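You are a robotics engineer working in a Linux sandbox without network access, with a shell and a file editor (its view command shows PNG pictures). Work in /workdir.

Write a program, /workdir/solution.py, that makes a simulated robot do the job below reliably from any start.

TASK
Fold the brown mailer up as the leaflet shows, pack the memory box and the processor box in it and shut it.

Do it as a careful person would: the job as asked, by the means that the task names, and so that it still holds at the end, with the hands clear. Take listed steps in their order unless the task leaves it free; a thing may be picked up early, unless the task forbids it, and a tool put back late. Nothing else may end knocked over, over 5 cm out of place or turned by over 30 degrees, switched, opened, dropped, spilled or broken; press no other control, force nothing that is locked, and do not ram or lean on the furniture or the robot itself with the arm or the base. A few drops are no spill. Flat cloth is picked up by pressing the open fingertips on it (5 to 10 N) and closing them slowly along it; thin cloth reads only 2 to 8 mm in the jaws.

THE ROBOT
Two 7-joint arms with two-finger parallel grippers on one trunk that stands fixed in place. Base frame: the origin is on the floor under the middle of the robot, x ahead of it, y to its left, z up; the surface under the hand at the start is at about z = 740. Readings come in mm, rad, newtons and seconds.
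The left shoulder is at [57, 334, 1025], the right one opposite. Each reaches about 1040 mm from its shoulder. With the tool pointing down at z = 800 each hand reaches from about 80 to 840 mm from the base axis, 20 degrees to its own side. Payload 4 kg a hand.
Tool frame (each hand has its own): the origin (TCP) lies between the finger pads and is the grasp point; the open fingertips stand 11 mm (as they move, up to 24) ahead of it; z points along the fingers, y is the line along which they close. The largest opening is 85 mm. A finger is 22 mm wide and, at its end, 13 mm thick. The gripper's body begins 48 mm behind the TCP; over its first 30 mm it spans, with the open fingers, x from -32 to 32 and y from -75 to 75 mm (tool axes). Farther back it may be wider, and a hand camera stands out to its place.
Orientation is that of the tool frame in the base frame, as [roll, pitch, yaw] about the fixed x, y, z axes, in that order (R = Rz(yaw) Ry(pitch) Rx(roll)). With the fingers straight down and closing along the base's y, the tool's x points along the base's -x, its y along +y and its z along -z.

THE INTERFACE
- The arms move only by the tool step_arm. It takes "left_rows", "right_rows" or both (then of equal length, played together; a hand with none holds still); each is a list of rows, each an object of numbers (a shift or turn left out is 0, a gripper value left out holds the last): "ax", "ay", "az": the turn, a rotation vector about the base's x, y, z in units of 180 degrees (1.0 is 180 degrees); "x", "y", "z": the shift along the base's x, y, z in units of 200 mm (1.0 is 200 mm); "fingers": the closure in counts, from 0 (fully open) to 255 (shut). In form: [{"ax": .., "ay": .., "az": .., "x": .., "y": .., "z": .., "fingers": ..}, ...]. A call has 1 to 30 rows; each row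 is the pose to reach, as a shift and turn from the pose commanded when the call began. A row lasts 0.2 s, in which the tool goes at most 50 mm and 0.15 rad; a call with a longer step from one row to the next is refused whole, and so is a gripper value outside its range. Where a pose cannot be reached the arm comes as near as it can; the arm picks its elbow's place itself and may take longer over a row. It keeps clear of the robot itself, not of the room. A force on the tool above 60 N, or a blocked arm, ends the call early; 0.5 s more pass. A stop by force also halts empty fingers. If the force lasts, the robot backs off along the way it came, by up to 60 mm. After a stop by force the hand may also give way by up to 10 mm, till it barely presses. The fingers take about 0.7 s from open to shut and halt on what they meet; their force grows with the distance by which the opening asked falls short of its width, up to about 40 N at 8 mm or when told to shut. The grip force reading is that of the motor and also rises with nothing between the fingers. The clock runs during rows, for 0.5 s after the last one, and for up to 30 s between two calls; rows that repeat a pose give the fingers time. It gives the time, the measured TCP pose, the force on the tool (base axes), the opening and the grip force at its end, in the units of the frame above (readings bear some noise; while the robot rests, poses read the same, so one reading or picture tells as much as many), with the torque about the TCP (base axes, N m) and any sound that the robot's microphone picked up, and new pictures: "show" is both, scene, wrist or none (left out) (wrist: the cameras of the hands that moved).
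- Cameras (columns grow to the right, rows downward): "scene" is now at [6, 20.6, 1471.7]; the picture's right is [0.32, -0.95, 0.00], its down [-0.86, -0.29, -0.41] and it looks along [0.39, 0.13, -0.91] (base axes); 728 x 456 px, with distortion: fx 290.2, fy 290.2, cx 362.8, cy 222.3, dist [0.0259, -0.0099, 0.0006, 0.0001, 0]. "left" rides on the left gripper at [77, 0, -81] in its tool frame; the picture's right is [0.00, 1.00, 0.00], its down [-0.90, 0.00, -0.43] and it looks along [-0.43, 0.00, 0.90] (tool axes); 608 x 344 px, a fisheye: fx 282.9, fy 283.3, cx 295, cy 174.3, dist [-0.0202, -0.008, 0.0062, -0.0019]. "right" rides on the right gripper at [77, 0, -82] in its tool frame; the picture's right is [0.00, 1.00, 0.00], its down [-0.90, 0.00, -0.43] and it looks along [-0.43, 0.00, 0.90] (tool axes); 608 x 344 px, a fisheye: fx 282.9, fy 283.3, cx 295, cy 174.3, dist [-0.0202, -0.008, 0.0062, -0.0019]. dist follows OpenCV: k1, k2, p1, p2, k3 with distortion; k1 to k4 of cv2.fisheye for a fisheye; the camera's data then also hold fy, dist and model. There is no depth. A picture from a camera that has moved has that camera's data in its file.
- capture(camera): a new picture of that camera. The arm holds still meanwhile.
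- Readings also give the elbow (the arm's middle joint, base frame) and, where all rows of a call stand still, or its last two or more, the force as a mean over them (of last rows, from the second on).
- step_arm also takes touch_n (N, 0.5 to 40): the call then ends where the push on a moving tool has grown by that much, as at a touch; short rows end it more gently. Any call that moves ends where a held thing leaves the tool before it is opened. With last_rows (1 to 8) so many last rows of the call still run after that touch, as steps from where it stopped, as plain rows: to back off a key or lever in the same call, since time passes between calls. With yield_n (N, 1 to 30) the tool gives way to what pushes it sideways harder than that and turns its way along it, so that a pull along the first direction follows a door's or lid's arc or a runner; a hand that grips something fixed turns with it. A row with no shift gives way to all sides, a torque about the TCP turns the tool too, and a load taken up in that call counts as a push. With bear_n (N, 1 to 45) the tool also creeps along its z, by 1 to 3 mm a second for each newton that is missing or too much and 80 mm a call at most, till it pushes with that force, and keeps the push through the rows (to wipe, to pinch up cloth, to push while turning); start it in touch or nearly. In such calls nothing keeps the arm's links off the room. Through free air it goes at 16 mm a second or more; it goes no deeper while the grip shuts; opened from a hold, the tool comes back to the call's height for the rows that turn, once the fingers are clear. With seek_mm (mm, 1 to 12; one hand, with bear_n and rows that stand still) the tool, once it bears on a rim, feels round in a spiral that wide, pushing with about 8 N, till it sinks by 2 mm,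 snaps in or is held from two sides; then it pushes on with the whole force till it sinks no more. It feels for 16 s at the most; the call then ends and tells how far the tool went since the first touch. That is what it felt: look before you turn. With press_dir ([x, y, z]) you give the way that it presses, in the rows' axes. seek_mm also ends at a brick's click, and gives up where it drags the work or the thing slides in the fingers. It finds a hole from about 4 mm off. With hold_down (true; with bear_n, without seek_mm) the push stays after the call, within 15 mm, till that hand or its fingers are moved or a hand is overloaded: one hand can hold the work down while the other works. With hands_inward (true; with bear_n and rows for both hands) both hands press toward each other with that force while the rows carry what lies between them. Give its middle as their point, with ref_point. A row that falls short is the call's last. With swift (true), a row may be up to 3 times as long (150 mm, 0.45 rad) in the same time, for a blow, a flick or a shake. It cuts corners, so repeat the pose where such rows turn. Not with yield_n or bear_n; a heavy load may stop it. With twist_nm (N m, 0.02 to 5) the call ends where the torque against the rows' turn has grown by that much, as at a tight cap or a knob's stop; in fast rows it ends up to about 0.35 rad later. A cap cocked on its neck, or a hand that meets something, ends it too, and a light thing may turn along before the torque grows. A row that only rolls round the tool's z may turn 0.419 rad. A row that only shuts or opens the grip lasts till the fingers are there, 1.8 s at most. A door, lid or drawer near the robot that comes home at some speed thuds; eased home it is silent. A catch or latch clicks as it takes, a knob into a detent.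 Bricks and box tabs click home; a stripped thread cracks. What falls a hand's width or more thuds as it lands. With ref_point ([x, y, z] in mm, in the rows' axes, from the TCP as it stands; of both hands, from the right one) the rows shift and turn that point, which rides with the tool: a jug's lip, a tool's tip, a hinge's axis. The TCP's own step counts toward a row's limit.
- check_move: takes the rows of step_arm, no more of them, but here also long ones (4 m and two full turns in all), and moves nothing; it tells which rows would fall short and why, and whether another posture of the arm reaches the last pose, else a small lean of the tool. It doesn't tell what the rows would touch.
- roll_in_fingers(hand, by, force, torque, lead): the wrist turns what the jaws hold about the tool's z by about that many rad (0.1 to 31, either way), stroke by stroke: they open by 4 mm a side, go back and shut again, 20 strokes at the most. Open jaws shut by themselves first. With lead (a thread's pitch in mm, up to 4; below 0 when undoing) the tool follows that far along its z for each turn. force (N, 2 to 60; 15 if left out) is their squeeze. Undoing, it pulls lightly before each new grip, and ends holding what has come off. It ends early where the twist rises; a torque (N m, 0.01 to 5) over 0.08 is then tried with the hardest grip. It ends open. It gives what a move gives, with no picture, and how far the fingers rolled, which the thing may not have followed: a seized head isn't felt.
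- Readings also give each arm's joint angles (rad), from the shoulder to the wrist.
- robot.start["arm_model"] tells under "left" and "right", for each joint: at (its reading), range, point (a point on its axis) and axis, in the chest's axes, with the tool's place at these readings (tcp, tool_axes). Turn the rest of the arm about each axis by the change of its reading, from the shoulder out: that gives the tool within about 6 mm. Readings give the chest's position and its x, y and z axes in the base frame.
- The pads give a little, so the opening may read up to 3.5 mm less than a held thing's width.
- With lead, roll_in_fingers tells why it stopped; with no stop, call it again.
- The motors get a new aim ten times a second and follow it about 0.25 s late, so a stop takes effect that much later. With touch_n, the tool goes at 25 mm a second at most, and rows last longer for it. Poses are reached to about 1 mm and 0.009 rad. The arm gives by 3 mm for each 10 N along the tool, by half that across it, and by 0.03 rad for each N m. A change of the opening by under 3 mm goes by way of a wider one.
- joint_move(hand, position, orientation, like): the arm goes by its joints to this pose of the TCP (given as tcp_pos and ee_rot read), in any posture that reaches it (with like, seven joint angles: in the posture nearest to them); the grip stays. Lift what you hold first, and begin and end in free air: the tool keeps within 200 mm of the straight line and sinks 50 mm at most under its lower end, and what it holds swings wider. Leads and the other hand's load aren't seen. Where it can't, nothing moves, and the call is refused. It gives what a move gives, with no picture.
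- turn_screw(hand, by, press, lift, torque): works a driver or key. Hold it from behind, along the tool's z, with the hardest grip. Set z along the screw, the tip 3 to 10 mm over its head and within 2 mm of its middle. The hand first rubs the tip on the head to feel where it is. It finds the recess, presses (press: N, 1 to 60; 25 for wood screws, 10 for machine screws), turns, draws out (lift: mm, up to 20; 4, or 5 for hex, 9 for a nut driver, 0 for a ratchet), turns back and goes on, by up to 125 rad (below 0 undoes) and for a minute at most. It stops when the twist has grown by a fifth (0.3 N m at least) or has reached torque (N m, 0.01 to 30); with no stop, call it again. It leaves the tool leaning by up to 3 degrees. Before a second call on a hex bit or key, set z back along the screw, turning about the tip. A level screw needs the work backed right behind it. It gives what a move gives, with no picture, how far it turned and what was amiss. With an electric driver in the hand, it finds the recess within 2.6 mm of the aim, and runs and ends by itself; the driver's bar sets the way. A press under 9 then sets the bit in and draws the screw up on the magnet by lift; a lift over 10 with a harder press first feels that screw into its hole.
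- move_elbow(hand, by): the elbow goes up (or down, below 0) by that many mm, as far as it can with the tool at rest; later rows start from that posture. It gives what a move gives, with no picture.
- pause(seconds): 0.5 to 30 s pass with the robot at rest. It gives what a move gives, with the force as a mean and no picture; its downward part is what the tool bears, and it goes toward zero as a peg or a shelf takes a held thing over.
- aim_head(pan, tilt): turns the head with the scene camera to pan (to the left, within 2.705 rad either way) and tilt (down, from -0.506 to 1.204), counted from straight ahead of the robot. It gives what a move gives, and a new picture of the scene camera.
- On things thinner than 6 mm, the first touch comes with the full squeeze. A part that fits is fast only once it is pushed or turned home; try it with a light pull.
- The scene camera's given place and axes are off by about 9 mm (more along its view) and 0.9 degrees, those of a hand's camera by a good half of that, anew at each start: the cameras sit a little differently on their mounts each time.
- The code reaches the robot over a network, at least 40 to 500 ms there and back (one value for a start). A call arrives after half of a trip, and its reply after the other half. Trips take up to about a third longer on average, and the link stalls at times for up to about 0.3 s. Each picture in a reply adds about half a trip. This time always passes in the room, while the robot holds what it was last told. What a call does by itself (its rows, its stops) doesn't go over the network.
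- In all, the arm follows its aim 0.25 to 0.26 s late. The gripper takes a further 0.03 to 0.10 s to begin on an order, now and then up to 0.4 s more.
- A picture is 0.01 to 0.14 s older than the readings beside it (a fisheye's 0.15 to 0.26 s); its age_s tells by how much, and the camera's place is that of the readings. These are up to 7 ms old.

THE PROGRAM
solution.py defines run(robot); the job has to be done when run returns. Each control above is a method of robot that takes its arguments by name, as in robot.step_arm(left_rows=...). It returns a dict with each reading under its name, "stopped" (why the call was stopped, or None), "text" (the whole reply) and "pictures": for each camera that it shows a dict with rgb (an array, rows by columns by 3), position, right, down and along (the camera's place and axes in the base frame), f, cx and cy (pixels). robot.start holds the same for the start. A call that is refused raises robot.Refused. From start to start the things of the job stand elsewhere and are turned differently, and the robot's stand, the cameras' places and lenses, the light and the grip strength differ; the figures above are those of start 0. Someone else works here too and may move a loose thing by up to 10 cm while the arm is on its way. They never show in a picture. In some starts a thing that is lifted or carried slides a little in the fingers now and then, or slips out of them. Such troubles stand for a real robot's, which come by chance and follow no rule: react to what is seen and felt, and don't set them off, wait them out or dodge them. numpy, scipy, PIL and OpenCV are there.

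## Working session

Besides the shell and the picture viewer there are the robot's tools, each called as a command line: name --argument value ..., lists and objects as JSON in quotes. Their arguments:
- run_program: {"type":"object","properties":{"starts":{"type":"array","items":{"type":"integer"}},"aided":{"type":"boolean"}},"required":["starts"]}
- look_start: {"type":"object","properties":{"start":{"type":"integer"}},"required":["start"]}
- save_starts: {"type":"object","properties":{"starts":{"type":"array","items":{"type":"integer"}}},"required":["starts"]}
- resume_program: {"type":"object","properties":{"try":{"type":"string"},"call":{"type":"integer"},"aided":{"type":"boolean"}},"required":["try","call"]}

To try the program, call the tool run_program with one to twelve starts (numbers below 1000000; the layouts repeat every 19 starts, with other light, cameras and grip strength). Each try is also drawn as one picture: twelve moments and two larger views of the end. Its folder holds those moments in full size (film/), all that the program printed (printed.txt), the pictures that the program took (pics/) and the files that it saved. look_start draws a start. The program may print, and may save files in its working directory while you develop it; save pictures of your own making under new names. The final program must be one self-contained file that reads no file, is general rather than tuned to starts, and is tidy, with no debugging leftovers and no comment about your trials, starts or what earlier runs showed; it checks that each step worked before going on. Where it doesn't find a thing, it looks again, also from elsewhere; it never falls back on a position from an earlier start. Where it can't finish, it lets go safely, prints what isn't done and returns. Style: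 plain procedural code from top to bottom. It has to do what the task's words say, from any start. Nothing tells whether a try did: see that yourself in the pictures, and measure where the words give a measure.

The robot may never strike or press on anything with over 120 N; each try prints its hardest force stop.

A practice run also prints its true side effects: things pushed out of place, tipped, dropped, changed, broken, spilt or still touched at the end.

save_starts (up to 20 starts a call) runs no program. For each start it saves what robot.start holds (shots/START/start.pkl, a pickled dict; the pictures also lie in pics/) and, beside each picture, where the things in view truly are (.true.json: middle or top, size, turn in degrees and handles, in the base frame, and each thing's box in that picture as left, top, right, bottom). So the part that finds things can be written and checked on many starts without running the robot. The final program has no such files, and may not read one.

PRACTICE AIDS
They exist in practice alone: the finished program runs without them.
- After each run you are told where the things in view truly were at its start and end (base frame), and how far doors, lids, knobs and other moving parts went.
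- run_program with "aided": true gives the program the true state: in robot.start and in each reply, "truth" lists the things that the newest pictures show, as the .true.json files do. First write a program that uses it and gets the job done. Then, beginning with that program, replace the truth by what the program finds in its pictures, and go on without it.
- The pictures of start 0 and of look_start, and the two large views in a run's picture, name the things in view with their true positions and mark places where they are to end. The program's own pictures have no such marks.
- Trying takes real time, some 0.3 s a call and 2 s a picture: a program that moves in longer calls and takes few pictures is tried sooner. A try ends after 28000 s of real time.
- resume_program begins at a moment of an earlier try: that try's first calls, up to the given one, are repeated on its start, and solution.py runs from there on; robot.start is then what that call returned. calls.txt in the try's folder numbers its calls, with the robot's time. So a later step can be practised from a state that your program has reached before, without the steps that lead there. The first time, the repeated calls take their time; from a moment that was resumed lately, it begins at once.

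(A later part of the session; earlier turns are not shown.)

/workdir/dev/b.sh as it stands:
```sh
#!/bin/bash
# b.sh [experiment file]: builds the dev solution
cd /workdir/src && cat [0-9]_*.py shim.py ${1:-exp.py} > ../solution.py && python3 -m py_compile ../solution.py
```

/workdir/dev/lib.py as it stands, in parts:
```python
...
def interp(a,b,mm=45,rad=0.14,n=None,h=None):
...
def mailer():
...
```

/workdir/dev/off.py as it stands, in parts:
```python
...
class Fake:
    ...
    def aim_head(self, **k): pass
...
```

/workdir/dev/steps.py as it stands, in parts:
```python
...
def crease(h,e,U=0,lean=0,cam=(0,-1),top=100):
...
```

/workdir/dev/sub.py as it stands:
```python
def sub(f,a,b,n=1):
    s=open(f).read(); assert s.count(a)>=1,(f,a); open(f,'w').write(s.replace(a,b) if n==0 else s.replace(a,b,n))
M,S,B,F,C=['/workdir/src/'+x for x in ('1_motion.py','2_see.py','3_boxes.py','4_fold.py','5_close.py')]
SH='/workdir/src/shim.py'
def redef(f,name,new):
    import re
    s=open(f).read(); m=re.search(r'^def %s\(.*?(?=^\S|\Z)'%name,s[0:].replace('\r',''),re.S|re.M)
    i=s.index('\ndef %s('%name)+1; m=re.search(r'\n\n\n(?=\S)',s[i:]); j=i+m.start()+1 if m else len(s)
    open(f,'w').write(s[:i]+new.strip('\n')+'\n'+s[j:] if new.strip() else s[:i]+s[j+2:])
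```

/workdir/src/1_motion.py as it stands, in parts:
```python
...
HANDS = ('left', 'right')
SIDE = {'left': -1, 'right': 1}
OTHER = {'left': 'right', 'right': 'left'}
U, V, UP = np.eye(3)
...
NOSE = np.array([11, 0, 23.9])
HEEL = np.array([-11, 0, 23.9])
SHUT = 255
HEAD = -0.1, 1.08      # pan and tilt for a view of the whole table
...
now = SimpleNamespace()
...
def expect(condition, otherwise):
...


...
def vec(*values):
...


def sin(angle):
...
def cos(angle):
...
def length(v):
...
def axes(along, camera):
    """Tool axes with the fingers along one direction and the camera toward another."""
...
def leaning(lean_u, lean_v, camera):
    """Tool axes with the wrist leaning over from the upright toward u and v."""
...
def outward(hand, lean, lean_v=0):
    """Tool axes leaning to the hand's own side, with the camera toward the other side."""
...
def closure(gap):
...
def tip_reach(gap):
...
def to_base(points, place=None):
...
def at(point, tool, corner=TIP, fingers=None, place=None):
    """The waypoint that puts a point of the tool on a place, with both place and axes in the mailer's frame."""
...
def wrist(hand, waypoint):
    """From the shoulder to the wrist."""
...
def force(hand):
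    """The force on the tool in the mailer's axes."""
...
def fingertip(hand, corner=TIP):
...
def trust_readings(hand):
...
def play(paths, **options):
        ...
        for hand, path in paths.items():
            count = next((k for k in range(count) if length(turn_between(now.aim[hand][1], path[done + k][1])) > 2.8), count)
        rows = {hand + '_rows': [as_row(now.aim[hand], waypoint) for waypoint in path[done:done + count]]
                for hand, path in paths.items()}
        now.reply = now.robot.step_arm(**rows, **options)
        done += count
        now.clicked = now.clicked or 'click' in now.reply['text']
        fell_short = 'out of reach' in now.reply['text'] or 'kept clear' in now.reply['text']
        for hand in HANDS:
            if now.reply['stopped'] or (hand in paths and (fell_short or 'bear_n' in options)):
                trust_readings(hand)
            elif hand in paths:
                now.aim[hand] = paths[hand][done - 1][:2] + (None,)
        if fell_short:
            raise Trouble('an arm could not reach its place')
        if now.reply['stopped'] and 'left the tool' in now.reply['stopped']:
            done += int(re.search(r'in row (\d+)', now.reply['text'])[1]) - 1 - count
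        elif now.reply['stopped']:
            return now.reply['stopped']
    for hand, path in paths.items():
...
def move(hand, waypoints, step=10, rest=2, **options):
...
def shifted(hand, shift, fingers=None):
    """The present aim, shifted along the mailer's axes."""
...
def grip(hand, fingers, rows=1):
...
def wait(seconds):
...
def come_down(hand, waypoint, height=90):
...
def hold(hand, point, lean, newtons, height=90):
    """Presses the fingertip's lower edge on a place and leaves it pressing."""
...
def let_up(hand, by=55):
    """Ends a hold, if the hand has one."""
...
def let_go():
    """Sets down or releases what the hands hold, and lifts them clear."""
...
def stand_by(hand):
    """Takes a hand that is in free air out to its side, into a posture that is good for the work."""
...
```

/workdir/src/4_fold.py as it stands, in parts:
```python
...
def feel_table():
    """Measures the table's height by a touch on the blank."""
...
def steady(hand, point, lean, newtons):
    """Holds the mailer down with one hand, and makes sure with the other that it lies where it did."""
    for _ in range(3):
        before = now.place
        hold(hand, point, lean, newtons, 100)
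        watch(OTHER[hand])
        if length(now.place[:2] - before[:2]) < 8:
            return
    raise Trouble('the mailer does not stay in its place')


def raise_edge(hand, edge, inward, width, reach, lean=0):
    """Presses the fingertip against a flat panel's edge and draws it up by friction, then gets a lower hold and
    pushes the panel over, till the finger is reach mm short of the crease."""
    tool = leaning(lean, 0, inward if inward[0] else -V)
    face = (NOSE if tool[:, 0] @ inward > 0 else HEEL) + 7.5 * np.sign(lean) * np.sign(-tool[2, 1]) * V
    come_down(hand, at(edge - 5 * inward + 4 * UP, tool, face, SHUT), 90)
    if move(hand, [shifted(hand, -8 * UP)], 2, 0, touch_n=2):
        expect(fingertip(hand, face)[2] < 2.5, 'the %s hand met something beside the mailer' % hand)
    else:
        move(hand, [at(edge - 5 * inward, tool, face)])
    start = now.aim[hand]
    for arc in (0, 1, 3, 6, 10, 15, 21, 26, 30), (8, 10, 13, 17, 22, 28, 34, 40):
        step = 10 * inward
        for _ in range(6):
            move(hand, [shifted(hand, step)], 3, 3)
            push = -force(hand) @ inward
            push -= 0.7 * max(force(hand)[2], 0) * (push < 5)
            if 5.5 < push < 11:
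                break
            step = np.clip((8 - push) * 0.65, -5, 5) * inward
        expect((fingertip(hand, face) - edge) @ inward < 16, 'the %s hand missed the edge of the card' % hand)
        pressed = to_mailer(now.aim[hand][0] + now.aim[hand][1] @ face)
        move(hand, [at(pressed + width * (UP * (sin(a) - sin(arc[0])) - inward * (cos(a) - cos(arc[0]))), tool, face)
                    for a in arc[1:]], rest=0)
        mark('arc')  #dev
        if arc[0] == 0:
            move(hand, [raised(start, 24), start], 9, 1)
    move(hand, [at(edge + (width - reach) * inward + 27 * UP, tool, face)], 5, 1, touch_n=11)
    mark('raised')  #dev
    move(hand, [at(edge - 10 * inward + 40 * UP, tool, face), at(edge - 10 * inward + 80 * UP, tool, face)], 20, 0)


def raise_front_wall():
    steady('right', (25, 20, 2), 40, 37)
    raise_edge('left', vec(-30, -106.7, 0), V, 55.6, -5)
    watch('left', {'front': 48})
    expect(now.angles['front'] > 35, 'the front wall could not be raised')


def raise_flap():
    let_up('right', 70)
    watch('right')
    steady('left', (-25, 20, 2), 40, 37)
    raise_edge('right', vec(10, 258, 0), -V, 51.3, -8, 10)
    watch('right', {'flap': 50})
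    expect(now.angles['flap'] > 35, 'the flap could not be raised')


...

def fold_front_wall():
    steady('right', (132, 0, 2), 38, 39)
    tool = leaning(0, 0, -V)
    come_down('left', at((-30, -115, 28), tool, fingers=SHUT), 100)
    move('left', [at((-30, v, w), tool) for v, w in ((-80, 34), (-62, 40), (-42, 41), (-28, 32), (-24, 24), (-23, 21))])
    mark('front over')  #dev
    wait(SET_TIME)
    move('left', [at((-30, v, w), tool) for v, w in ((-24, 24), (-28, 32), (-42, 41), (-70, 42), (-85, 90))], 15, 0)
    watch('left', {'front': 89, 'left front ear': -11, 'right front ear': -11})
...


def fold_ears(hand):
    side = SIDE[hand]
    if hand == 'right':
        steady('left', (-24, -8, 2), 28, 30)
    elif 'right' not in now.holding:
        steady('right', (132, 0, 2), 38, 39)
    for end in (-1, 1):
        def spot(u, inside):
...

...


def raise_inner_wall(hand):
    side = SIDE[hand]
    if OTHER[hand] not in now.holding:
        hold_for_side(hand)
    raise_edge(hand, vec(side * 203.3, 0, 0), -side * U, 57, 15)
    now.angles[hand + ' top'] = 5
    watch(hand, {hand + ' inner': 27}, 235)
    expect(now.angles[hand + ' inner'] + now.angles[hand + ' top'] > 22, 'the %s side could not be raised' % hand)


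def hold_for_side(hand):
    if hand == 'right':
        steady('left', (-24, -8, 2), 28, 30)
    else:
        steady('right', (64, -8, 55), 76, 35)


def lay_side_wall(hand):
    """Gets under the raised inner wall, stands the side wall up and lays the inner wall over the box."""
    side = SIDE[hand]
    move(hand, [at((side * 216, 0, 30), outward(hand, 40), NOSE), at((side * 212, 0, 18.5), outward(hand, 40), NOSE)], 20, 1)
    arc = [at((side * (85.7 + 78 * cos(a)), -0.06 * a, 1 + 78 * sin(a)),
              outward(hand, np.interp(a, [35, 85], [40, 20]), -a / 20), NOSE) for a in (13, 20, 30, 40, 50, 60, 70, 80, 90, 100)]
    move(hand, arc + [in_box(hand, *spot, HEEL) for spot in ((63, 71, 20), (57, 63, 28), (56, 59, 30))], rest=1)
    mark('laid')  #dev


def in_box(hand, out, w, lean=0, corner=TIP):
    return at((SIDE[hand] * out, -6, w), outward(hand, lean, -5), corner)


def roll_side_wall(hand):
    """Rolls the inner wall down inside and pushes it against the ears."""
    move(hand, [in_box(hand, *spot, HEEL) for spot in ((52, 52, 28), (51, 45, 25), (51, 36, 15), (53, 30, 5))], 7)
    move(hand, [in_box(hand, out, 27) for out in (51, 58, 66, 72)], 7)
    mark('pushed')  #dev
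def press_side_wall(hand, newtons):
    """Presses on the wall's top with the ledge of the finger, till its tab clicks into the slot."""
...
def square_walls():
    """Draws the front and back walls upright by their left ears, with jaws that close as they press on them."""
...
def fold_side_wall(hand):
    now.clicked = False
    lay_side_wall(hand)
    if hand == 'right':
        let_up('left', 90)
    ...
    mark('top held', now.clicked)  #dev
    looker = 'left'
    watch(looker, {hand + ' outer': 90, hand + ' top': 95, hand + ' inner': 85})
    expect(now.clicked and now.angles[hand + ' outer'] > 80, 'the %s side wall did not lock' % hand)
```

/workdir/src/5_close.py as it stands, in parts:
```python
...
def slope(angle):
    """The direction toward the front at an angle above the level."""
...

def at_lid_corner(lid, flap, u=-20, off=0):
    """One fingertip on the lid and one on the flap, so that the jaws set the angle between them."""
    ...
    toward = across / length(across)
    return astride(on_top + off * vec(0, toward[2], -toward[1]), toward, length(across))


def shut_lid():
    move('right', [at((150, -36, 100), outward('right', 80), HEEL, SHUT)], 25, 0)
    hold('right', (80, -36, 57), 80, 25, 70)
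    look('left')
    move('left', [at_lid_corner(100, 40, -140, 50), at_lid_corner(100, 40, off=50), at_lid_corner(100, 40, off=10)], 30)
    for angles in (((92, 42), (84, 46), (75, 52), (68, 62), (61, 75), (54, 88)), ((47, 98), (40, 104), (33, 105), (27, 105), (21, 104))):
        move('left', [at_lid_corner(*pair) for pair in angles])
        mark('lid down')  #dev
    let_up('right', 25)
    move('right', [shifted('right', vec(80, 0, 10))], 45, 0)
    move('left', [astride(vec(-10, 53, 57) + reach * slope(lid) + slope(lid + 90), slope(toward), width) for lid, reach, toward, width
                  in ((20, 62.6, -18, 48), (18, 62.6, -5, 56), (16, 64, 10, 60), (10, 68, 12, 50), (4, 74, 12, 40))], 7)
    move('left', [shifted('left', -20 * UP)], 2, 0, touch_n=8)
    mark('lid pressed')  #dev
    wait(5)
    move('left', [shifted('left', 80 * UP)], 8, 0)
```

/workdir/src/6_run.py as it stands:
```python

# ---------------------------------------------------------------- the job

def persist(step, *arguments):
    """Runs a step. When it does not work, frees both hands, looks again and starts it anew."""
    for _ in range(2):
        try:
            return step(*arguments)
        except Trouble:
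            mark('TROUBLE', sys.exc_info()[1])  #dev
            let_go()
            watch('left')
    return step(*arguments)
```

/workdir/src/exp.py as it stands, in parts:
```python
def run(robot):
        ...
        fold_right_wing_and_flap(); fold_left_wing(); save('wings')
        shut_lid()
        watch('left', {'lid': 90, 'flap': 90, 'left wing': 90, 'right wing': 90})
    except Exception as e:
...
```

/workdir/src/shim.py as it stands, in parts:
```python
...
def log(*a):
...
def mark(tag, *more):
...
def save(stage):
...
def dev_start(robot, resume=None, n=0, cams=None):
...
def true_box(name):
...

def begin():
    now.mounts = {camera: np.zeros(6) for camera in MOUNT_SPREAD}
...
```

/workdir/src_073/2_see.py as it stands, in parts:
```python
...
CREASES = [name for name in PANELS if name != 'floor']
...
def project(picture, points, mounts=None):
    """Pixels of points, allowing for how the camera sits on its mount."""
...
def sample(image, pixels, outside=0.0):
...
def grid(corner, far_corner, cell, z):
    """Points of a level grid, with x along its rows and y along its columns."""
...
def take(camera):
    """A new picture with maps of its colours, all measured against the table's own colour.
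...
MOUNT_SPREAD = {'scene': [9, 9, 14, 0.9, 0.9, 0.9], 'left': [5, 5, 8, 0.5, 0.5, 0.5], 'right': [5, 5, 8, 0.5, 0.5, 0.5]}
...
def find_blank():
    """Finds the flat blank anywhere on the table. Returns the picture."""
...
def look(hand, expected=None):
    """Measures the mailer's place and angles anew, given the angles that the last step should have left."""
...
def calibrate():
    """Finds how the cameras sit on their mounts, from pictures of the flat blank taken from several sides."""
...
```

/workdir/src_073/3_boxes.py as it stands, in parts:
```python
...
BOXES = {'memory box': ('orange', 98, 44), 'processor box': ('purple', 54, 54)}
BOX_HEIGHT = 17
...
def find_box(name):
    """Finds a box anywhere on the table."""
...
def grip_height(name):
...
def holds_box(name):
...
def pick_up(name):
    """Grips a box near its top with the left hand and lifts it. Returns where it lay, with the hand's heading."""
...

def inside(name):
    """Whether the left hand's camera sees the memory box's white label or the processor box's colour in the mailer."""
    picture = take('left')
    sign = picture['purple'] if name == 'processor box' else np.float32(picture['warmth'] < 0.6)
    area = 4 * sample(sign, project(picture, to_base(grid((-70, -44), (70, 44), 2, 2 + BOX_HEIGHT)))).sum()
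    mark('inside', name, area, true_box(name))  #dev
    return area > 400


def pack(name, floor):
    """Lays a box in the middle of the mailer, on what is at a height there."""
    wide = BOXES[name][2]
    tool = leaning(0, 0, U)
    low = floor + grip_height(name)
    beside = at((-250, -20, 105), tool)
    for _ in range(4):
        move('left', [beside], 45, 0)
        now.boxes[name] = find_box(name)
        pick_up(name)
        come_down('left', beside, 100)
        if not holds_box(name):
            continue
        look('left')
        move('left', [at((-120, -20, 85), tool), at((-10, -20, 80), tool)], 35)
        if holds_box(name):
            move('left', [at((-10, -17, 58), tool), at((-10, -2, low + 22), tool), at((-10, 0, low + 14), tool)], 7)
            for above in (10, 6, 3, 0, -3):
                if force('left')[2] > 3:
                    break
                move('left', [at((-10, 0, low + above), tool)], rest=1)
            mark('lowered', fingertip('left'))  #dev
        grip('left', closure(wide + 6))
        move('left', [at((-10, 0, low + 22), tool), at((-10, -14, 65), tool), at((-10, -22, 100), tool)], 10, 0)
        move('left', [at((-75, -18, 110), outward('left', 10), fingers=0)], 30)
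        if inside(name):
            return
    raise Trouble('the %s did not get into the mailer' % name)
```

View /workdir/runs/074_start6/film.png

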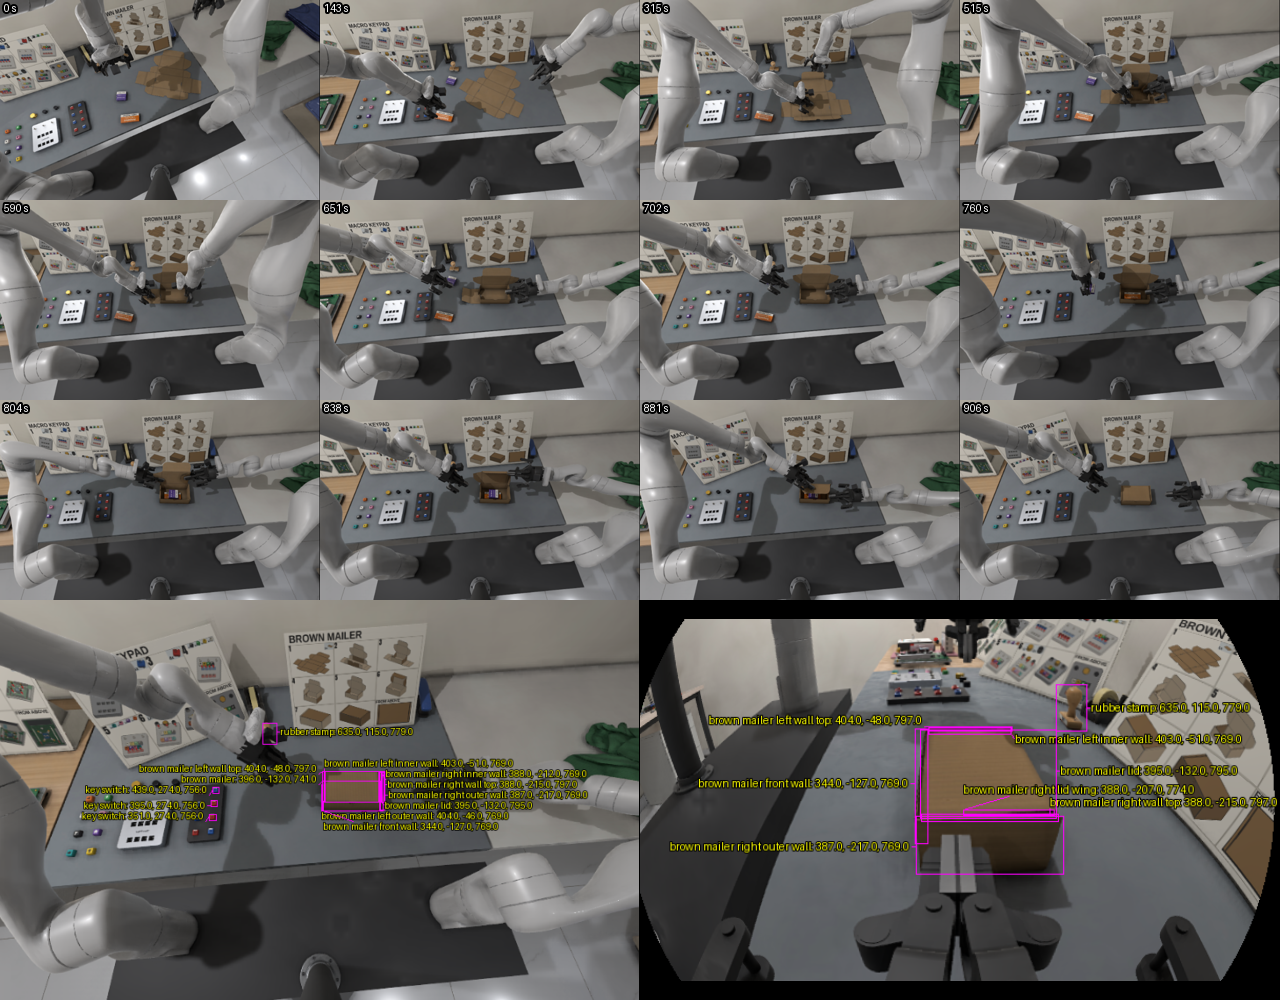

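```bash
cd /workdir; cat > dev/m.sh <<'E'
#!/bin/bash
# m.sh run_start from-stage [exclude pattern] [width]
sed -n "/STAGE $2/,\$p" /workdir/runs/${1/_/_start}/log.txt | grep -E "^## |lick|thud" | grep -vE "${3:- box | spots }" | sed -e 's/  */ /g' -e 's/^## //' -e 's/,74[12]|/|/' -E -e 's/ [LR][fb]e=(8[6-9]|9[01])\b//g' -e 's/ [LR](ow=(89|90|91)|wt=9[4-7]|iw=8[34])\b//g' | cut -c1-${4:-200}
E
chmod +x dev/m.sh; dev/m.sh 074_6 laid_out ' box | spots | arc '; echo; dev/m.sh 074_12 laid_out
```

```text
STAGE laid_out call 79 time 179.5
[84] SEEN left 0.92 (325,-124,-92) err(-0,-0,0)
[95] raised L[-0.8 -2.7 1. ] R[ 2.4 1.1 35.8] (326,-123|-92,0) F=96
[99] SEEN left 0.92 (325,-124,-92) err(0,-1,-0) F=48/49
[103] SEEN right 0.94 (326,-124,-92) err(1,-0,-0)
[108] SEEN right 0.92 (326,-124,-92) err(0,-0,-0)
[120] raised L[-5.2 -4.2 36.4] R[-1.3 2.8 1.5] (325,-125|-92,0) F=49 Tk=48
[124] SEEN right 0.92 (326,-125,-92) err(1,-0,-0) Tk=22/22
[125] TROUBLE the flap could not be raised L[-4.4 -3.4 36.5] (325,-125|-92,0) F=49
[131] SEEN left 0.98 (326,-125,-92) err(1,-0,-0)
[134] SEEN right 0.95 (326,-125,-92) err(1,0,-0)
[139] SEEN right 0.92 (326,-125,-92) err(0,-0,-0)
[154] raised L[-5.3 -3.2 36.4] R[0.7 4.1 0.9] (326,-126|-92,0) F=49 Tk=105
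[158] SEEN right 0.92 (327,-126,-93) err(1,-0,-1) Tk=54/54
[164] SEEN right 0.93 (327,-126,-93) err(1,-0,-1)
[169] back over L[-3.2 -0.4 38.1] R[ 1.6 3.7 -0.1] (325,-126|-93,0) F=49 B=147 Lid=23 Tk=-79 Lbe=-12
[177] SEEN right 0.91 (326,-126,-93) err(1,-0,-0) B=83/82 Lid=8/8 Tk=-18/-18 Lbe=-2/-3 Rbe=-3/-3
[186] SEEN right 0.89 (404,-124,-94) err(0,0,-0)
[191] SEEN left 0.93 (404,-125,-94) err(-0,-1,-0)
[194] front over L[-1.2 -3.5 8.5] R[ 3.6 1.2 38.3] (404,-123|-94,0) F=150 B=80 Lid=8 Lfe=-15 Lbe=-3 Rfe=-15 Rbe=-3
[199] SEEN left 0.93 (404,-125,-94) err(-0,-2,-0) F=90/90 Lfe=-11/-11 Rfe=-13/-11
STAGE ends call 199 time 431.0
[202] ear over R[ 2.1 0.9 38.5] (404,-123|-94,0) F=84 Lfe=148 Lbe=-3 Rfe=-11 Rbe=-3
[207] ear over L[-1.8 1.9 0. ] R[ 3.7 -1.3 39.1] (404,-123|-94,0) B=82 Lbe=148 Rfe=-11 Rbe=-3
[213] SEEN left 0.94 (404,-124,-95) err(0,-1,-1) F=81/81 B=81/81/88/88
[219] SEEN right 0.84 (405,-123,-95) err(1,-0,-1)
[222] ear over L[-6.3 -6.1 29.8] (405,-124|-94,0) F=82 B=81 Lid=8 Rfe=148 Rbe=-3
[227] ear over L[-4.6 -5.2 29.1] (405,-124|-94,0) F=81 B=82 Lid=7 Rbe=144
[233] SEEN right 0.86 (406,-125,-95) err(0,-0,0) F=81/81 B=79/80/88/86
STAGE ears call 233 time 530.9
[244] raised L[-4.8 -3.9 29.9] (406,-125|-95,0) F=81 B=80 Lid=7 Rbe=85 Row=6 Rwt=12 Riw=58
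[248] SEEN right 0.92 (407,-126,-95) err(1,-1,0) Riw=23/23
[251] laid L[-4.3 -4.1 30.3] (407,-126|-95,0) F=81 B=80 Lid=7 Rwt=12 Riw=86
[257] pushed L[-5. -3.8 33.6] R[-9.1 -0.2 0.6] (407,-126|-95,1) F=81 Rwt=52 Riw=127
[261] ledge L[-5. -3.7 33.8] R[-3.6 -1.9 14.1] (407,-126|-95,0) F=81 B=81 Rwt=62 Riw=118
[264] 606.1 step_arm L tip[-75.9 0.7 54.1] F[-0.1 1.9 6.5] g5 heard: click
[265] squared L[-0.1 1.9 6.5] R[-0.7 -1.2 12. ] (407,-126|-95,0) F=89 Lfe=84 Lbe=77 Rwt=89 Riw=92
[266] pressed True L[-0.1 1.9 6.5] R[-0.7 -1.2 12. ] (407,-126|-95,0) F=89 Lfe=84 Lbe=77 Rwt=89 Riw=92
[270] top held True L[0.2 1.4 6.6] R[ 5. 4.8 35.6] (406,-128|-95,0) Lfe=82 Lbe=74
[273] SEEN left 0.94 (406,-128,-95) err(0,-1,-0)/90/97 Riw=85/83
STAGE right call 273 time 620.9
[284] raised R[ 5.1 2.7 34.7] (405,-127|-95,0) F=89 Lfe=82 Lbe=73 Low=4 Lwt=12 Liw=62
[288] SEEN left 0.95 (405,-128,-95) err(0,-1,-0) Liw=26/30
[291] laid R[ 2.7 2.1 35.8] (405,-127|-95,0) Lwt=12 Liw=87
[294] pushed L[ 4.4 -0.3 -0.8] R[ 2.7 3.1 35.1] (405,-126|-95,0) F=89 Lwt=45 Liw=130
[301] pressed False L[-2.3 -6.2 27.4] R[ 2.2 2.1 34.1] (405,-126|-95,0) F=89 Lwt=73 Liw=106
[305] 685.9 step_arm L tip[-71. -4.6 19.1] F[ 0.7 -2.8 14.1] g0 heard: click
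[306] pressed True L[ 0.7 -2.8 14.1] R[ 3. 1.9 33.1] (405,-126|-96,0) F=89 Lwt=89 Liw=91
[310] top held True L[-2.1 2.1 35.5] R[ 0.9 2.3 33.2] (405,-126|-96,0)
[314] SEEN left 0.94 (405,-125,-96) err(0,1,0)/90 Lwt=102/96/83 Rbe=81/90
STAGE left call 314 time 701.5
[321] gripped 44.1 L[-0.2 -0.1 3.4] R[ 1.3 1.6 34.3] 
[325] SEEN left 0.95 (405,-126,-96) err(0,-1,-0) Lwt=104/96 Rbe=81/90
[330] lowered [-7.8 -4.4 14.2] L[-0.2 -4.7 3.3] R[ 1.1 2. 34. ] (405,-125|-96,0) F=89 B=85
[341] gripped 53.9 L[-0.2 1.1 2.5] R[-0. 1. 32.7] 
[345] SEEN left 0.93 (406,-126,-97) err(-0,-1,-0) Lwt=104/95 Rbe=81/90
[350] lowered [-8.1 -0.2 29.4] L[-0.4 -2.5 3.6] R[ 0.2 0.6 33.3] (406,-125|-97,0) F=89 B=85
STAGE packed call 354 time 776.6
[357] SEEN left 0.92 (406,-125,-97) err(0,-0,-0) Lwt=102/95 Rbe=80/90
[363] SEEN right 0.95 (407,-127,-97) err(0,-1,0) Lwt=104/95
[368] crimped (406,-126|-97,0) B=85 Tk=-23 Rwg=168
[373] flap over R[-0.9 0.7 3.8] (405,-125|-98,0) F=89 B=85 Tk=100 Rwg=94
[377] SEEN right 0.98 (407,-126,-97) err(1,-1,-0) Tk=51/50 Lwt=104/95 Rwg=94/94
[380] flap pinched 2.1 (407,-127|-97,0) B=85 Tk=55 Rwg=94
[385] SEEN left 0.98 (408,-127,-97) err(1,-0,0) Lwt=102/95 Rbe=78/89
[390] crimped (409,-126|-97,1) B=85 Tk=55 Lwg=169 Rwg=94
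[397] SEEN left 0.99 (409,-126,-97) err(-0,-0,-0) Lid=-1/-1 Tk=43/50 Lwt=102/95 Lwg=90/95 Rbe=76/89
STAGE wings call 397 time 860.1
[402] SEEN left 0.99 (408,-126,-97) err(-1,0,-0) Lwt=102/95 Rfe=79/90 Rbe=77/91
[405] lid down R[ 1.6 2. 25.3] (408,-125|-97,0) F=89 Lid=32 Tk=92 Lwg=95 Rwg=94
[407] lid down L[-1.8 2.7 1.7] R[ 1.9 2.3 24.6] (408,-125|-97,0) F=89 Lid=66 Tk=112 Lwg=95 Rwg=105
[412] lid pressed L[-0.3 -0.1 3.7] (396,-131|-96,0) F=88 B=91 Lid=91 Tk=88 Lwg=95
[417] SEEN left 0.98 (396,-132,-96) err(-0,0,0) Lid=62/91 Tk=101/101 Lwg=90/95 Rwg=90/94

STAGE laid_out call 66 time 155.1
[71] SEEN left 0.95 (471,-124,-92) err(0,0,0)
[76] arc L[-1.8 -7. 1.4] R[ 4.5 -2.9 36.2] (472,-124|-92,0) F=30
[80] arc L[-1.3 -5.1 1.2] R[ 3.8 -3.7 36.1] (472,-124|-92,0) F=41
[82] raised L[-0.4 -2.5 1.2] R[ 4.5 -3.6 35.6] (472,-123|-92,0) F=98
[86] SEEN left 0.94 (473,-123,-92) err(-0,-0,0) F=49/50
[90] SEEN right 0.97 (473,-123,-92) err(1,1,0)
[95] SEEN right 0.93 (474,-124,-92) err(1,0,0)
[100] arc L[-7.2 -6.6 36.7] R[-2. 11.4 1.8] (473,-125|-92,0) F=50 Lid=7 Tk=14
[104] arc L[-7.4 -7.2 34.9] R[-0.9 7. 3.3] (473,-125|-92,0) F=50 Tk=39
[106] raised L[-6.3 -7.9 34.3] (473,-126|-92,0) F=50 Lid=3 Tk=48
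[110] SEEN right 0.93 (474,-126,-92) err(0,0,-0) Tk=30/30
[111] TROUBLE the flap could not be raised L[-5.8 -5.6 36. ] (474,-126|-92,0) F=50
[117] SEEN left 0.98 (474,-125,-92) err(1,-0,-0)
[120] SEEN right 0.96 (474,-125,-92) err(1,-0,-0)
[125] SEEN right 0.94 (474,-126,-92) err(1,0,-0)
[134] TROUBLE the right hand missed the edge of the card L[-7.5 -6.5 37.4] R[-0.9 6.2 5.7] (474,-127|-93,0) F=50 Tk=58
[140] SEEN left 0.98 (453,-125,-93) err(0,1,0)
[143] SEEN right 0.97 (454,-125,-93) err(1,1,0)
[148] SEEN right 0.94 (454,-126,-93) err(1,0,0)
```

```bash
cd /workdir; dev/m.sh 074_10 laid_out ' box | spots | arc |SEEN|over' 150; tail -4 runs/074_start10/log.txt | cut -c1-260; tail -2 runs/074_start10/joints.txt | cut -d' ' -f1-17; sed -n '/^40[3-5] /p' runs/074_start6/joints.txt | cut -d' ' -f1-17; python3 - <<'E'
from PIL import Image
im=Image.open('/workdir/runs/074_start10/film.png'); im.crop((0,600,1280,1000)).save('/workdir/tmp/a.png')
E
```

```text
STAGE laid_out call 74 time 138.7
[90] raised L[-0.7 -3.6 0.7] R[ 2.2 1.2 34.7] (360,-124|-93,0) F=101
[116] raised L[-8.1 -4.1 37.3] (360,-126|-94,0) F=50 Lid=3 Tk=103
STAGE ends call 160 time 304.3
STAGE ears call 194 time 394.5
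[205] raised L[-3.6 -3.9 28.9] (413,-125|-95,0) F=81 B=80 Lid=6 Row=7 Rwt=13 Riw=52
[212] laid L[-4. -3.4 29.9] (414,-126|-95,0) F=81 B=80 Lid=6 Rfe=98 Rbe=97 Row=92 Rwt=23 Riw=74
[218] pushed L[-4.9 -4.8 35.2] R[-7.8 -0.5 0.8] (414,-126|-95,1) F=81 B=80 Rwt=52 Riw=127
[221] ledge L[-3.5 -4.7 34.2] R[-3.2 -1.3 10.1] (414,-126|-95,0) F=81 B=81 Rwt=55 Riw=125
[225] squared L[-0.2 -0.3 8.2] R[-2.1 -0.7 6.8] (414,-127|-95,0) F=91 Lfe=76 Lbe=81 Rwt=77 Riw=103
[228] 466.1 step_arm R tip[70.8 -4.3 19.3] F[-1.4 -2. 11.8] g0 heard: click
[229] pressed True L[-0.3 0.4 8. ] R[-1.4 -2. 11.8] (414,-128|-95,0) F=91 Lfe=76 Lbe=80 Rwt=88 Riw=92
[233] top held True L[-0.3 0.2 7.5] R[ 4.3 4.4 35.3] (414,-128|-95,0) Lfe=75 Lbe=80
STAGE right call 236 time 477.8
[247] raised R[ 4.5 2.8 35.7] (414,-128|-95,0) F=91 Lfe=74 Lbe=79 Low=4 Lwt=13 Liw=61
[254] laid R[ 4.1 1.4 35.6] (413,-127|-95,0) Low=88 Lwt=12 Liw=87
[257] pushed L[ 5.3 -0.3 -0.7] R[ 2.9 1.2 35.6] (413,-127|-95,0) F=86 Lwt=42 Liw=132
[264] pressed False L[-3.4 -6.4 29.4] R[ 2.1 1.5 34.6] (413,-127|-95,0) F=86 Lwt=73 Liw=105
[267] 530.8 step_arm L tip[-70.6 -6.4 19.7] F[ 0.7 -1.7 8.4] g0 heard: click
[268] pressed True L[ 0.7 -1.7 8.4] R[ 2.8 2.5 35.9] (413,-127|-95,0) F=86 Lwt=88 Liw=92
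[272] top held True L[-0.9 2.1 36.9] R[ 2.8 3.1 35.4] (413,-126|-95,0)
STAGE left call 276 time 543.9
[283] gripped 44.2 R[ 1.6 2. 34.3] 
[292] lowered [-9. -2.3 18. ] L[ 0.6 -5.1 5.9] R[ 1.2 1.7 34.4] (413,-126|-95,0) F=86 B=85
[305] gripped 53.9 R[ 2. 1.5 36.3] 
[314] lowered [-9.7 -0.2 28.9] L[-0.7 -4. 3.6] R[ 0.5 1. 35.2] (414,-126|-96,0) F=86 B=85
STAGE packed call 318 time 610.4
[332] crimped (414,-126|-96,0) B=86 Tk=-21 Rwg=168
[344] flap pinched 2.5 (414,-126|-96,0) B=86 Tk=55 Rwg=92
[354] crimped (420,-127|-96,1) B=86 Tk=52 Lwg=166 Rwg=92
STAGE wings call 361 time 681.3
[365]  capture TRUE (420,-126,741|-96,0) F=86 B=86 Low=90 Lwt=95 Lwg=91 Rfe=91 Rbe=91 Row=91 Rwt=96 Riw=83 Rwg=92 taken
[366]  capture TRUE (420,-126,741|-96,0) F=86 B=86 Low=90 Lwt=95 Lwg=91 Rfe=91 Rbe=91 Row=91 Rwt=96 Riw=83 Rwg=92 taken
## [366] SEEN left 0.98 (420,-126,-96) err(0,-0,-0) Lwt=102/95 Rfe=81/91 Rbe=78/91
[367] 693.0 step_arm L tip[-129.7  111.5  158.1] F[ 0.1 -0.3  0.6] g62 the left forearm leant on something, up to 18 N | stopped in row 12 (left hand): the arm was blocked (forearm on something outside); the commanded pose is now the measured one
364 416.8 39.9 887.5 3.138 -0.737 -1.671 -0.489 0.901 -1.124 2.005 0.176 0.429 1.18 344.2 491.9 1290.2
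367 560.1 8.9 900.7 1.693 -0.15 -0.725 -0.047 1.587 -0.963 0.504 -0.323 1.843 0.494 480.4 360.1 1022.2
403 501.9 -109.4 892.9 1.639 -0.105 -0.74 0.152 1.497 -0.585 0.689 -0.754 1.689 0.613 477.5 272.0 1057.0
404 411.7 -96.0 876.6 2.641 -0.897 -1.295 -0.075 0.995 -0.773 1.747 -0.679 0.6 1.724 408.2 365.8 1258.6
```

View /workdir/tmp/a.png

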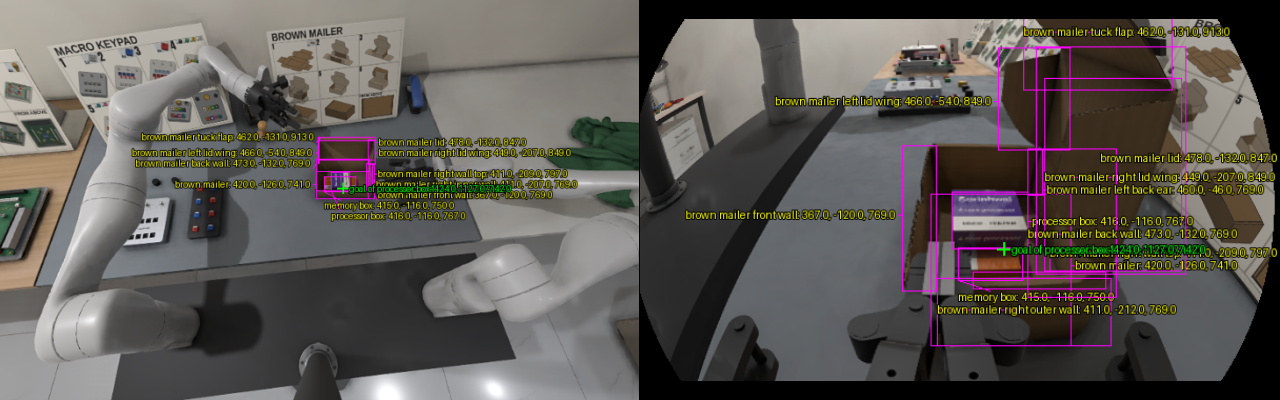

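```bash
cd /workdir; python3 - <<'E'
import sys; sys.path.insert(0,'dev')
from sub import *
sub(M,"""    for hand in HANDS:
        let_up(hand)
        trust_readings(hand)
        if gap""","""    for hand in sorted(HANDS, key=lambda name: name in now.holding):
        let_up(hand)
        trust_readings(hand)
        if gap""")
redef(F,'watch','''
def aside(hand, out=150, w=130, lean=42):
    """Takes a hand to where its camera sees the whole mailer."""
    come_down(hand, at((SIDE[hand] * out, -15, w), outward(hand, lean), fingers=SHUT), 100)


def watch(hand, expected=None, out=150):
    aside(hand, out)
    look(hand, expected)
''')
sub(F,"def raise_edge(hand, edge, inward, width, reach, lean=0):","def raise_edge(hand, edge, inward, width, reach, angle, lean=0):")
sub(F,'''    """Presses the fingertip against a flat panel's edge and draws it up by friction, then gets a lower hold and
    pushes the panel over, till the finger is reach mm short of the crease."""''',
'''    """Presses the fingertip against the edge of a panel that lies at a low angle and draws it up by friction,
    then gets a lower hold and pushes the panel over, till the finger is reach mm short of the crease."""''')
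sub(F,"""    for arc in (0, 1, 3, 6, 10, 15, 21, 26, 30), (8, 10, 13, 17, 22, 28, 34, 40):
        step = 10 * inward
""","""    for first, last in [(0, 30), (8, 54)] if angle < 10 else [(min(angle, 35), 56)]:
        arc = first + (last - first) * np.linspace(0, 1, 10) ** 1.5
        step = (10 + width * (1 - cos(first))) * inward
""")
sub(F,"@ inward < 16, 'the","@ inward < 12 + width * (1 - cos(first + 15)),\n               'the")
sub(F,"        if arc[0] == 0:\n","        if first == 0:\n")
sub(F,"V, 55.6, -5)","V, 55.6, -5, now.angles['front'])")
sub(F,"-V, 51.3, -8, 10)","-V, 51.3, -8, now.angles['flap'], 10)")
sub(F,"-side * U, 57, 15)","-side * U, 57, 15, now.angles[hand + ' inner'])")
sub(F,"""    let_up('right', 70)
    watch('right')
    steady('left', (-25""","""    aside('right')
    steady('left', (-25""")
redef(F,'lay_side_wall','''
def lay_side_wall(hand):
    """Gets under the raised inner wall, stands the side wall up and lays the inner wall over the box.

    A side wall that is half up already is pushed on its outside."""
    def on_arc(radius, a):
        return at((SIDE[hand] * (85.7 + radius * cos(a)), -0.06 * a, 1 + radius * sin(a)),
                  outward(hand, np.interp(a, [35, 85], [40, 20]), -a / 20), NOSE, SHUT)

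    if now.angles[hand + ' outer'] < 40:
        come_down(hand, on_arc(127.5, 7.9), 60)
        arc = [on_arc(78, a) for a in (13, *range(20, 101, 10))]
    else:
        come_down(hand, on_arc(90, 20), 100)
        arc = [on_arc(53, a) for a in range(30, 91, 10)]
    move(hand, arc + [in_box(hand, *spot, HEEL) for spot in ((63, 71, 20), (57, 63, 28), (56, 59, 30))], rest=1)
    mark('laid')  #dev
''')
sub(F,"""    if OTHER[hand] not in now.holding:
        hold_for_side(hand)
    raise_edge""","""    hold_for_side(hand)
    raise_edge""")
redef(F,'hold_for_side','')
sub(F,"def fold_ears(hand):","""def hold_for_side(hand):
    \"\"\"Holds the mailer down with the other hand, so that this one can work on its own side.\"\"\"
    if OTHER[hand] not in now.holding:
        if hand == 'right':
            steady('left', (-24, -8, 2), 28, 30)
        elif now.angles['right outer'] > 45:
            steady('right', (64, -8, 55), 76, 35)
        else:
            steady('right', (132, 0, 2), 38, 39)


def fold_ears(hand):""")
sub(F,"""    if hand == 'right':
        steady('left', (-24, -8, 2), 28, 30)
    elif 'right' not in now.holding:
        steady('right', (132, 0, 2), 38, 39)
    for end""","""    hold_for_side(hand)
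    for end""")
sub(F,"""def fold_front_wall():
    steady('right', (132, 0, 2), 38, 39)
""","""def fold_front_wall():
    hold_for_side('left')
""")
sub(F,"""    now.clicked = False
    lay_side_wall(hand)
""","""    hold_for_side(hand)
    now.clicked = False
    lay_side_wall(hand)
""")
sub(F,"""    for _ in range(3):
        if hand == 'right' and not now.clicked:
            press_side_wall(hand, 10)
            mark('ledge')  #dev
            square_walls()
        press_side_wall(hand, 34)
""","""    for attempt in range(6):
        if hand == 'right' and attempt % 3 == 0:
            press_side_wall(hand, 10)
            mark('ledge')  #dev
            square_walls()
        press_side_wall(hand, 20 + 3 * attempt)
""")
sub(F,"""    looker = 'left'
    watch(looker,""","""    watch('left',""")
redef(B,'inside','''
def inside(name):
    """Whether the left hand's camera sees the memory box's white label or the processor box's colour in the mailer."""
    come_down('left', at((-75, -18, 110), outward('left', 10), fingers=0), 100)
    picture = take('left')
    sign = picture['purple'] if name == 'processor box' else np.float32(picture['warmth'] < 0.6)
    area = 4 * sample(sign, project(picture, to_base(grid((-70, -44), (70, 44), 2, 2 + BOX_HEIGHT)))).sum()
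    mark('inside', name, area, true_box(name))  #dev
    return area > 400
''')
redef(B,'pack','''
def pack(name, floor):
    """Lays a box in the middle of the mailer, on what is at a height there."""
    def spot(u, v, w):
        return at((u, v, w), leaning(0, 0, U))

    hold_for_side('left')
    low = floor + grip_height(name)
    for _ in range(5):
        if inside(name):
            return
        move('left', [spot(-250, -20, 105)], 45, 0)
        now.boxes[name] = find_box(name)
        pick_up(name)
        come_down('left', spot(-190, -20, 70), 45)
        if not holds_box(name):
            continue
        move('left', [spot(-180, -20, 95), spot(-120, -20, 95), spot(-10, -20, 85)], 35)
        if holds_box(name):
            move('left', [spot(-10, -17, 58), spot(-10, -2, low + 22), spot(-10, 0, low + 14)], 7)
            for above in (10, 6, 3, 0, -3):
                if force('left')[2] > 4:
                    break
                move('left', [spot(-10, 0, low + above)], rest=1)
            mark('lowered', fingertip('left'))  #dev
            grip('left', closure(BOXES[name][2] + 6))
            move('left', [spot(-10, 0, low + 22), spot(-10, -14, 65), spot(-10, -22, 100)], 10, 0)
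    expect(inside(name), 'the %s did not get into the mailer' % name)
''')
sub(B,"""    come_down('left', at((-75, -18, 110), outward('left', 10), fingers=0), 100)
    picture = take('left')
""","""    come_down('left', at((-75, -18, 110), outward('left', 10), fingers=0), 100)
    look('left')
    picture = take('left')
""")
redef(C,'astride','''
def astride(point, toward, width, lean=55):
    """The left jaws, coming from the side, with one fingertip at a point and the other at a distance from it."""
    tool = axes(sin(lean) * U - cos(lean) * vec(0, toward[2], -toward[1]), U)
    return at(point + toward * width / 2, tool, vec(-11, 0, tip_reach(width)), closure(width))
''')
sub(C,"return astride(on_top + off * vec(0, toward[2], -toward[1]), toward, length(across))","return astride(on_top + off * slope(lid + 70), toward, length(across), np.interp(lid, [55, 92], [55, 72]))")
sub(C,"def at_lid_corner(lid, flap, u=-20, off=0):","def at_lid_corner(lid, flap, u=-25, off=0):")
redef(C,'shut_lid','''
def shut_lid():
    """Brings the lid down with the flap bent in far enough to pass the front wall, and presses it home."""
    come_down('right', at((150, -36, 100), outward('right', 80), HEEL, SHUT), 100)
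    hold('right', (80, -36, 57), 80, 25, 70)
    look('left')
    rise = 180 - now.angles['back'] - now.angles['lid']
    way = [(lid, flap) for lid, flap in ((102, 40), (92, 42), (84, 46), (75, 52), (68, 62), (61, 75), (54, 88), (47, 98),
                                         (40, 104), (33, 105), (27, 105), (21, 104)) if lid < max(rise + 22, 22)]
    move('left', [at_lid_corner(*way[0], -150, 12), at_lid_corner(*way[0], off=12)], 25, 0)
    move('left', [at_lid_corner(*pair) for pair in way])
    mark('lid down')  #dev
    let_up('right', 25)
    move('right', [shifted('right', vec(80, 0, 10)), shifted('right', vec(230, 0, 90))], 45, 0)
    move('left', [astride(vec(-15, 53, 57) + reach * slope(lid) + slope(lid + 90), slope(toward), width)
                  for lid, reach, toward, width in ((20, 62.6, -18, 48), (18, 62.6, -5, 56), (16, 64, 10, 60), (10, 68, 12, 50),
                                                    (4, 74, 12, 40))], 7)
    move('left', [shifted('left', -20 * UP)], 2, 0, touch_n=8)
    mark('lid pressed')  #dev
    wait(5)
    move('left', [shifted('left', 60 * UP)], 8, 0)
    aside('left', 160, 110, 65)
    now.angles['flap'] = 90
    look('left', {'front': 88, 'back': 90, 'lid': 90})
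    expect(now.angles['back'] + now.angles['lid'] > 173, 'the lid did not stay shut')
''')
open('src/6_run.py','w').write('''

# ---------------------------------------------------------------- the job

def persist(step, *arguments):
    """Runs a step. When it does not work, frees both hands, looks again and starts it anew."""
    for _ in range(3):
        try:
            return step(*arguments)
        except (Trouble, now.robot.Refused):
            mark('TROUBLE', sys.exc_info()[1])  #dev
            let_go()
            if step in (get_ready, lay_out):
                for hand in HANDS:
                    stand_by(hand)
            else:
                watch('left')
    return step(*arguments)


def get_ready():
    for hand in HANDS:
        stand_by(hand)
    now.robot.aim_head(pan=HEAD[0], tilt=HEAD[1])
    find_blank()
    feel_table()
    stand_by('right')
    calibrate()


def run(robot):
    now.robot, now.reply, now.aim, now.holding, now.clicked = robot, robot.start, {}, set(), False
    now.table, now.place, now.angles = 740.0, vec(0, 0, 0), dict.fromkeys(CREASES, 0.0)
    now.mounts = {camera: np.zeros(6) for camera in MOUNT_SPREAD}
    for hand in HANDS:
        trust_readings(hand)
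    jobs = [
        ('laying the blank out', [(get_ready,), (lay_out,)]),
        ('the front and back walls', [(raise_front_wall,), (raise_flap,), (fold_back_wall,), (make_room,), (fold_front_wall,)]),
        ('the ears', [(fold_ears, 'left'), (fold_ears, 'right')]),
        ('the side walls', [(step, hand) for hand in ('right', 'left') for step in (raise_inner_wall, fold_side_wall)]),
        ('packing the memory box', [(pack, 'memory box', 2)]),
        ('packing the processor box', [(pack, 'processor box', 2 + BOX_HEIGHT)]),
        ('the wings and the flap', [(fold_right_wing_and_flap,), (fold_left_wing,)]),
        ('shutting the lid', [(shut_lid,)]),
    ]
    jobs = dev_jobs(robot, jobs)  #dev
    try:
        while jobs:
            for step in jobs[0][1]:
                persist(*step)
            save(str(8 - len(jobs)))  #dev
            jobs.pop(0)
        print('The mailer is folded, packed and shut.')
    except (Trouble, robot.Refused) as trouble:
        print('Stopped: %s. Not done: %s.' % (trouble, ', '.join(name for name, _ in jobs)))
        with suppress(Trouble, robot.Refused):
            let_go()
''')
sub(M,"import re\n","import re\nfrom contextlib import suppress\n")
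s=open(SH).read(); s=s[:s.index('def begin():')]+'''def dev_jobs(robot, jobs):
    dev_start(robot, **DEVARGS)
    return jobs[int(DEVARGS['resume'][1]) + 1:] if 'resume' in DEVARGS else jobs
'''
open(SH,'w').write(s)
E
echo 'DEVARGS = {}' > src/exp.py; bash dev/b.sh; python3 - <<'E'
import sys; sys.path.insert(0,'/workdir')
import numpy as np, solution as S
np.set_printoptions(precision=0,suppress=True)
S.now.table=740.; S.now.place=S.vec(420,-126,-96)
for p in ((102,40,-150,12),(102,40,-25,12),(92,42),(84,46),(75,52),(61,75),(47,98),(33,105),(21,104)):
    w=S.at_lid_corner(*p); print(p,w[0],w[0]-310*w[1][:,2],S.length(S.wrist('left',w)),np.round(w[1][:,0],2)*100)
E
```

```text
(102, 40, -150, 12) [528.  26. 892.] [654. 310. 900.] 610.3490387478458 [ 91. -41.   9.]
(102, 40, -25, 12) [515. -98. 892.] [641. 185. 900.] 615.3107903941589 [ 91. -41.   9.]
(92, 42) [487. -95. 893.] [609. 189. 920.] 580.3055868505201 [ 88. -40.  26.]
(84, 46) [473. -94. 894.] [606. 181. 944.] 575.246180748281 [ 79. -45.  40.]
(75, 52) [457. -94. 892.] [594. 173. 974.] 562.5847084213437 [ 67. -51.  54.]
(61, 75) [434. -92. 882.] [ 542.  160. 1026.] 514.9993876518914 [ 36. -57.  74.]
(47, 98) [415. -90. 867.] [ 462.  160. 1043.] 441.34769205731436 [  4. -58.  81.]
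(33, 105) [401. -88. 849.] [ 398.  167. 1024.] 379.2201223401111 [-20. -56.  81.]
(21, 104) [392. -87. 832.] [354. 172. 998.] 339.26821746560404 [-36. -54.  76.]
```

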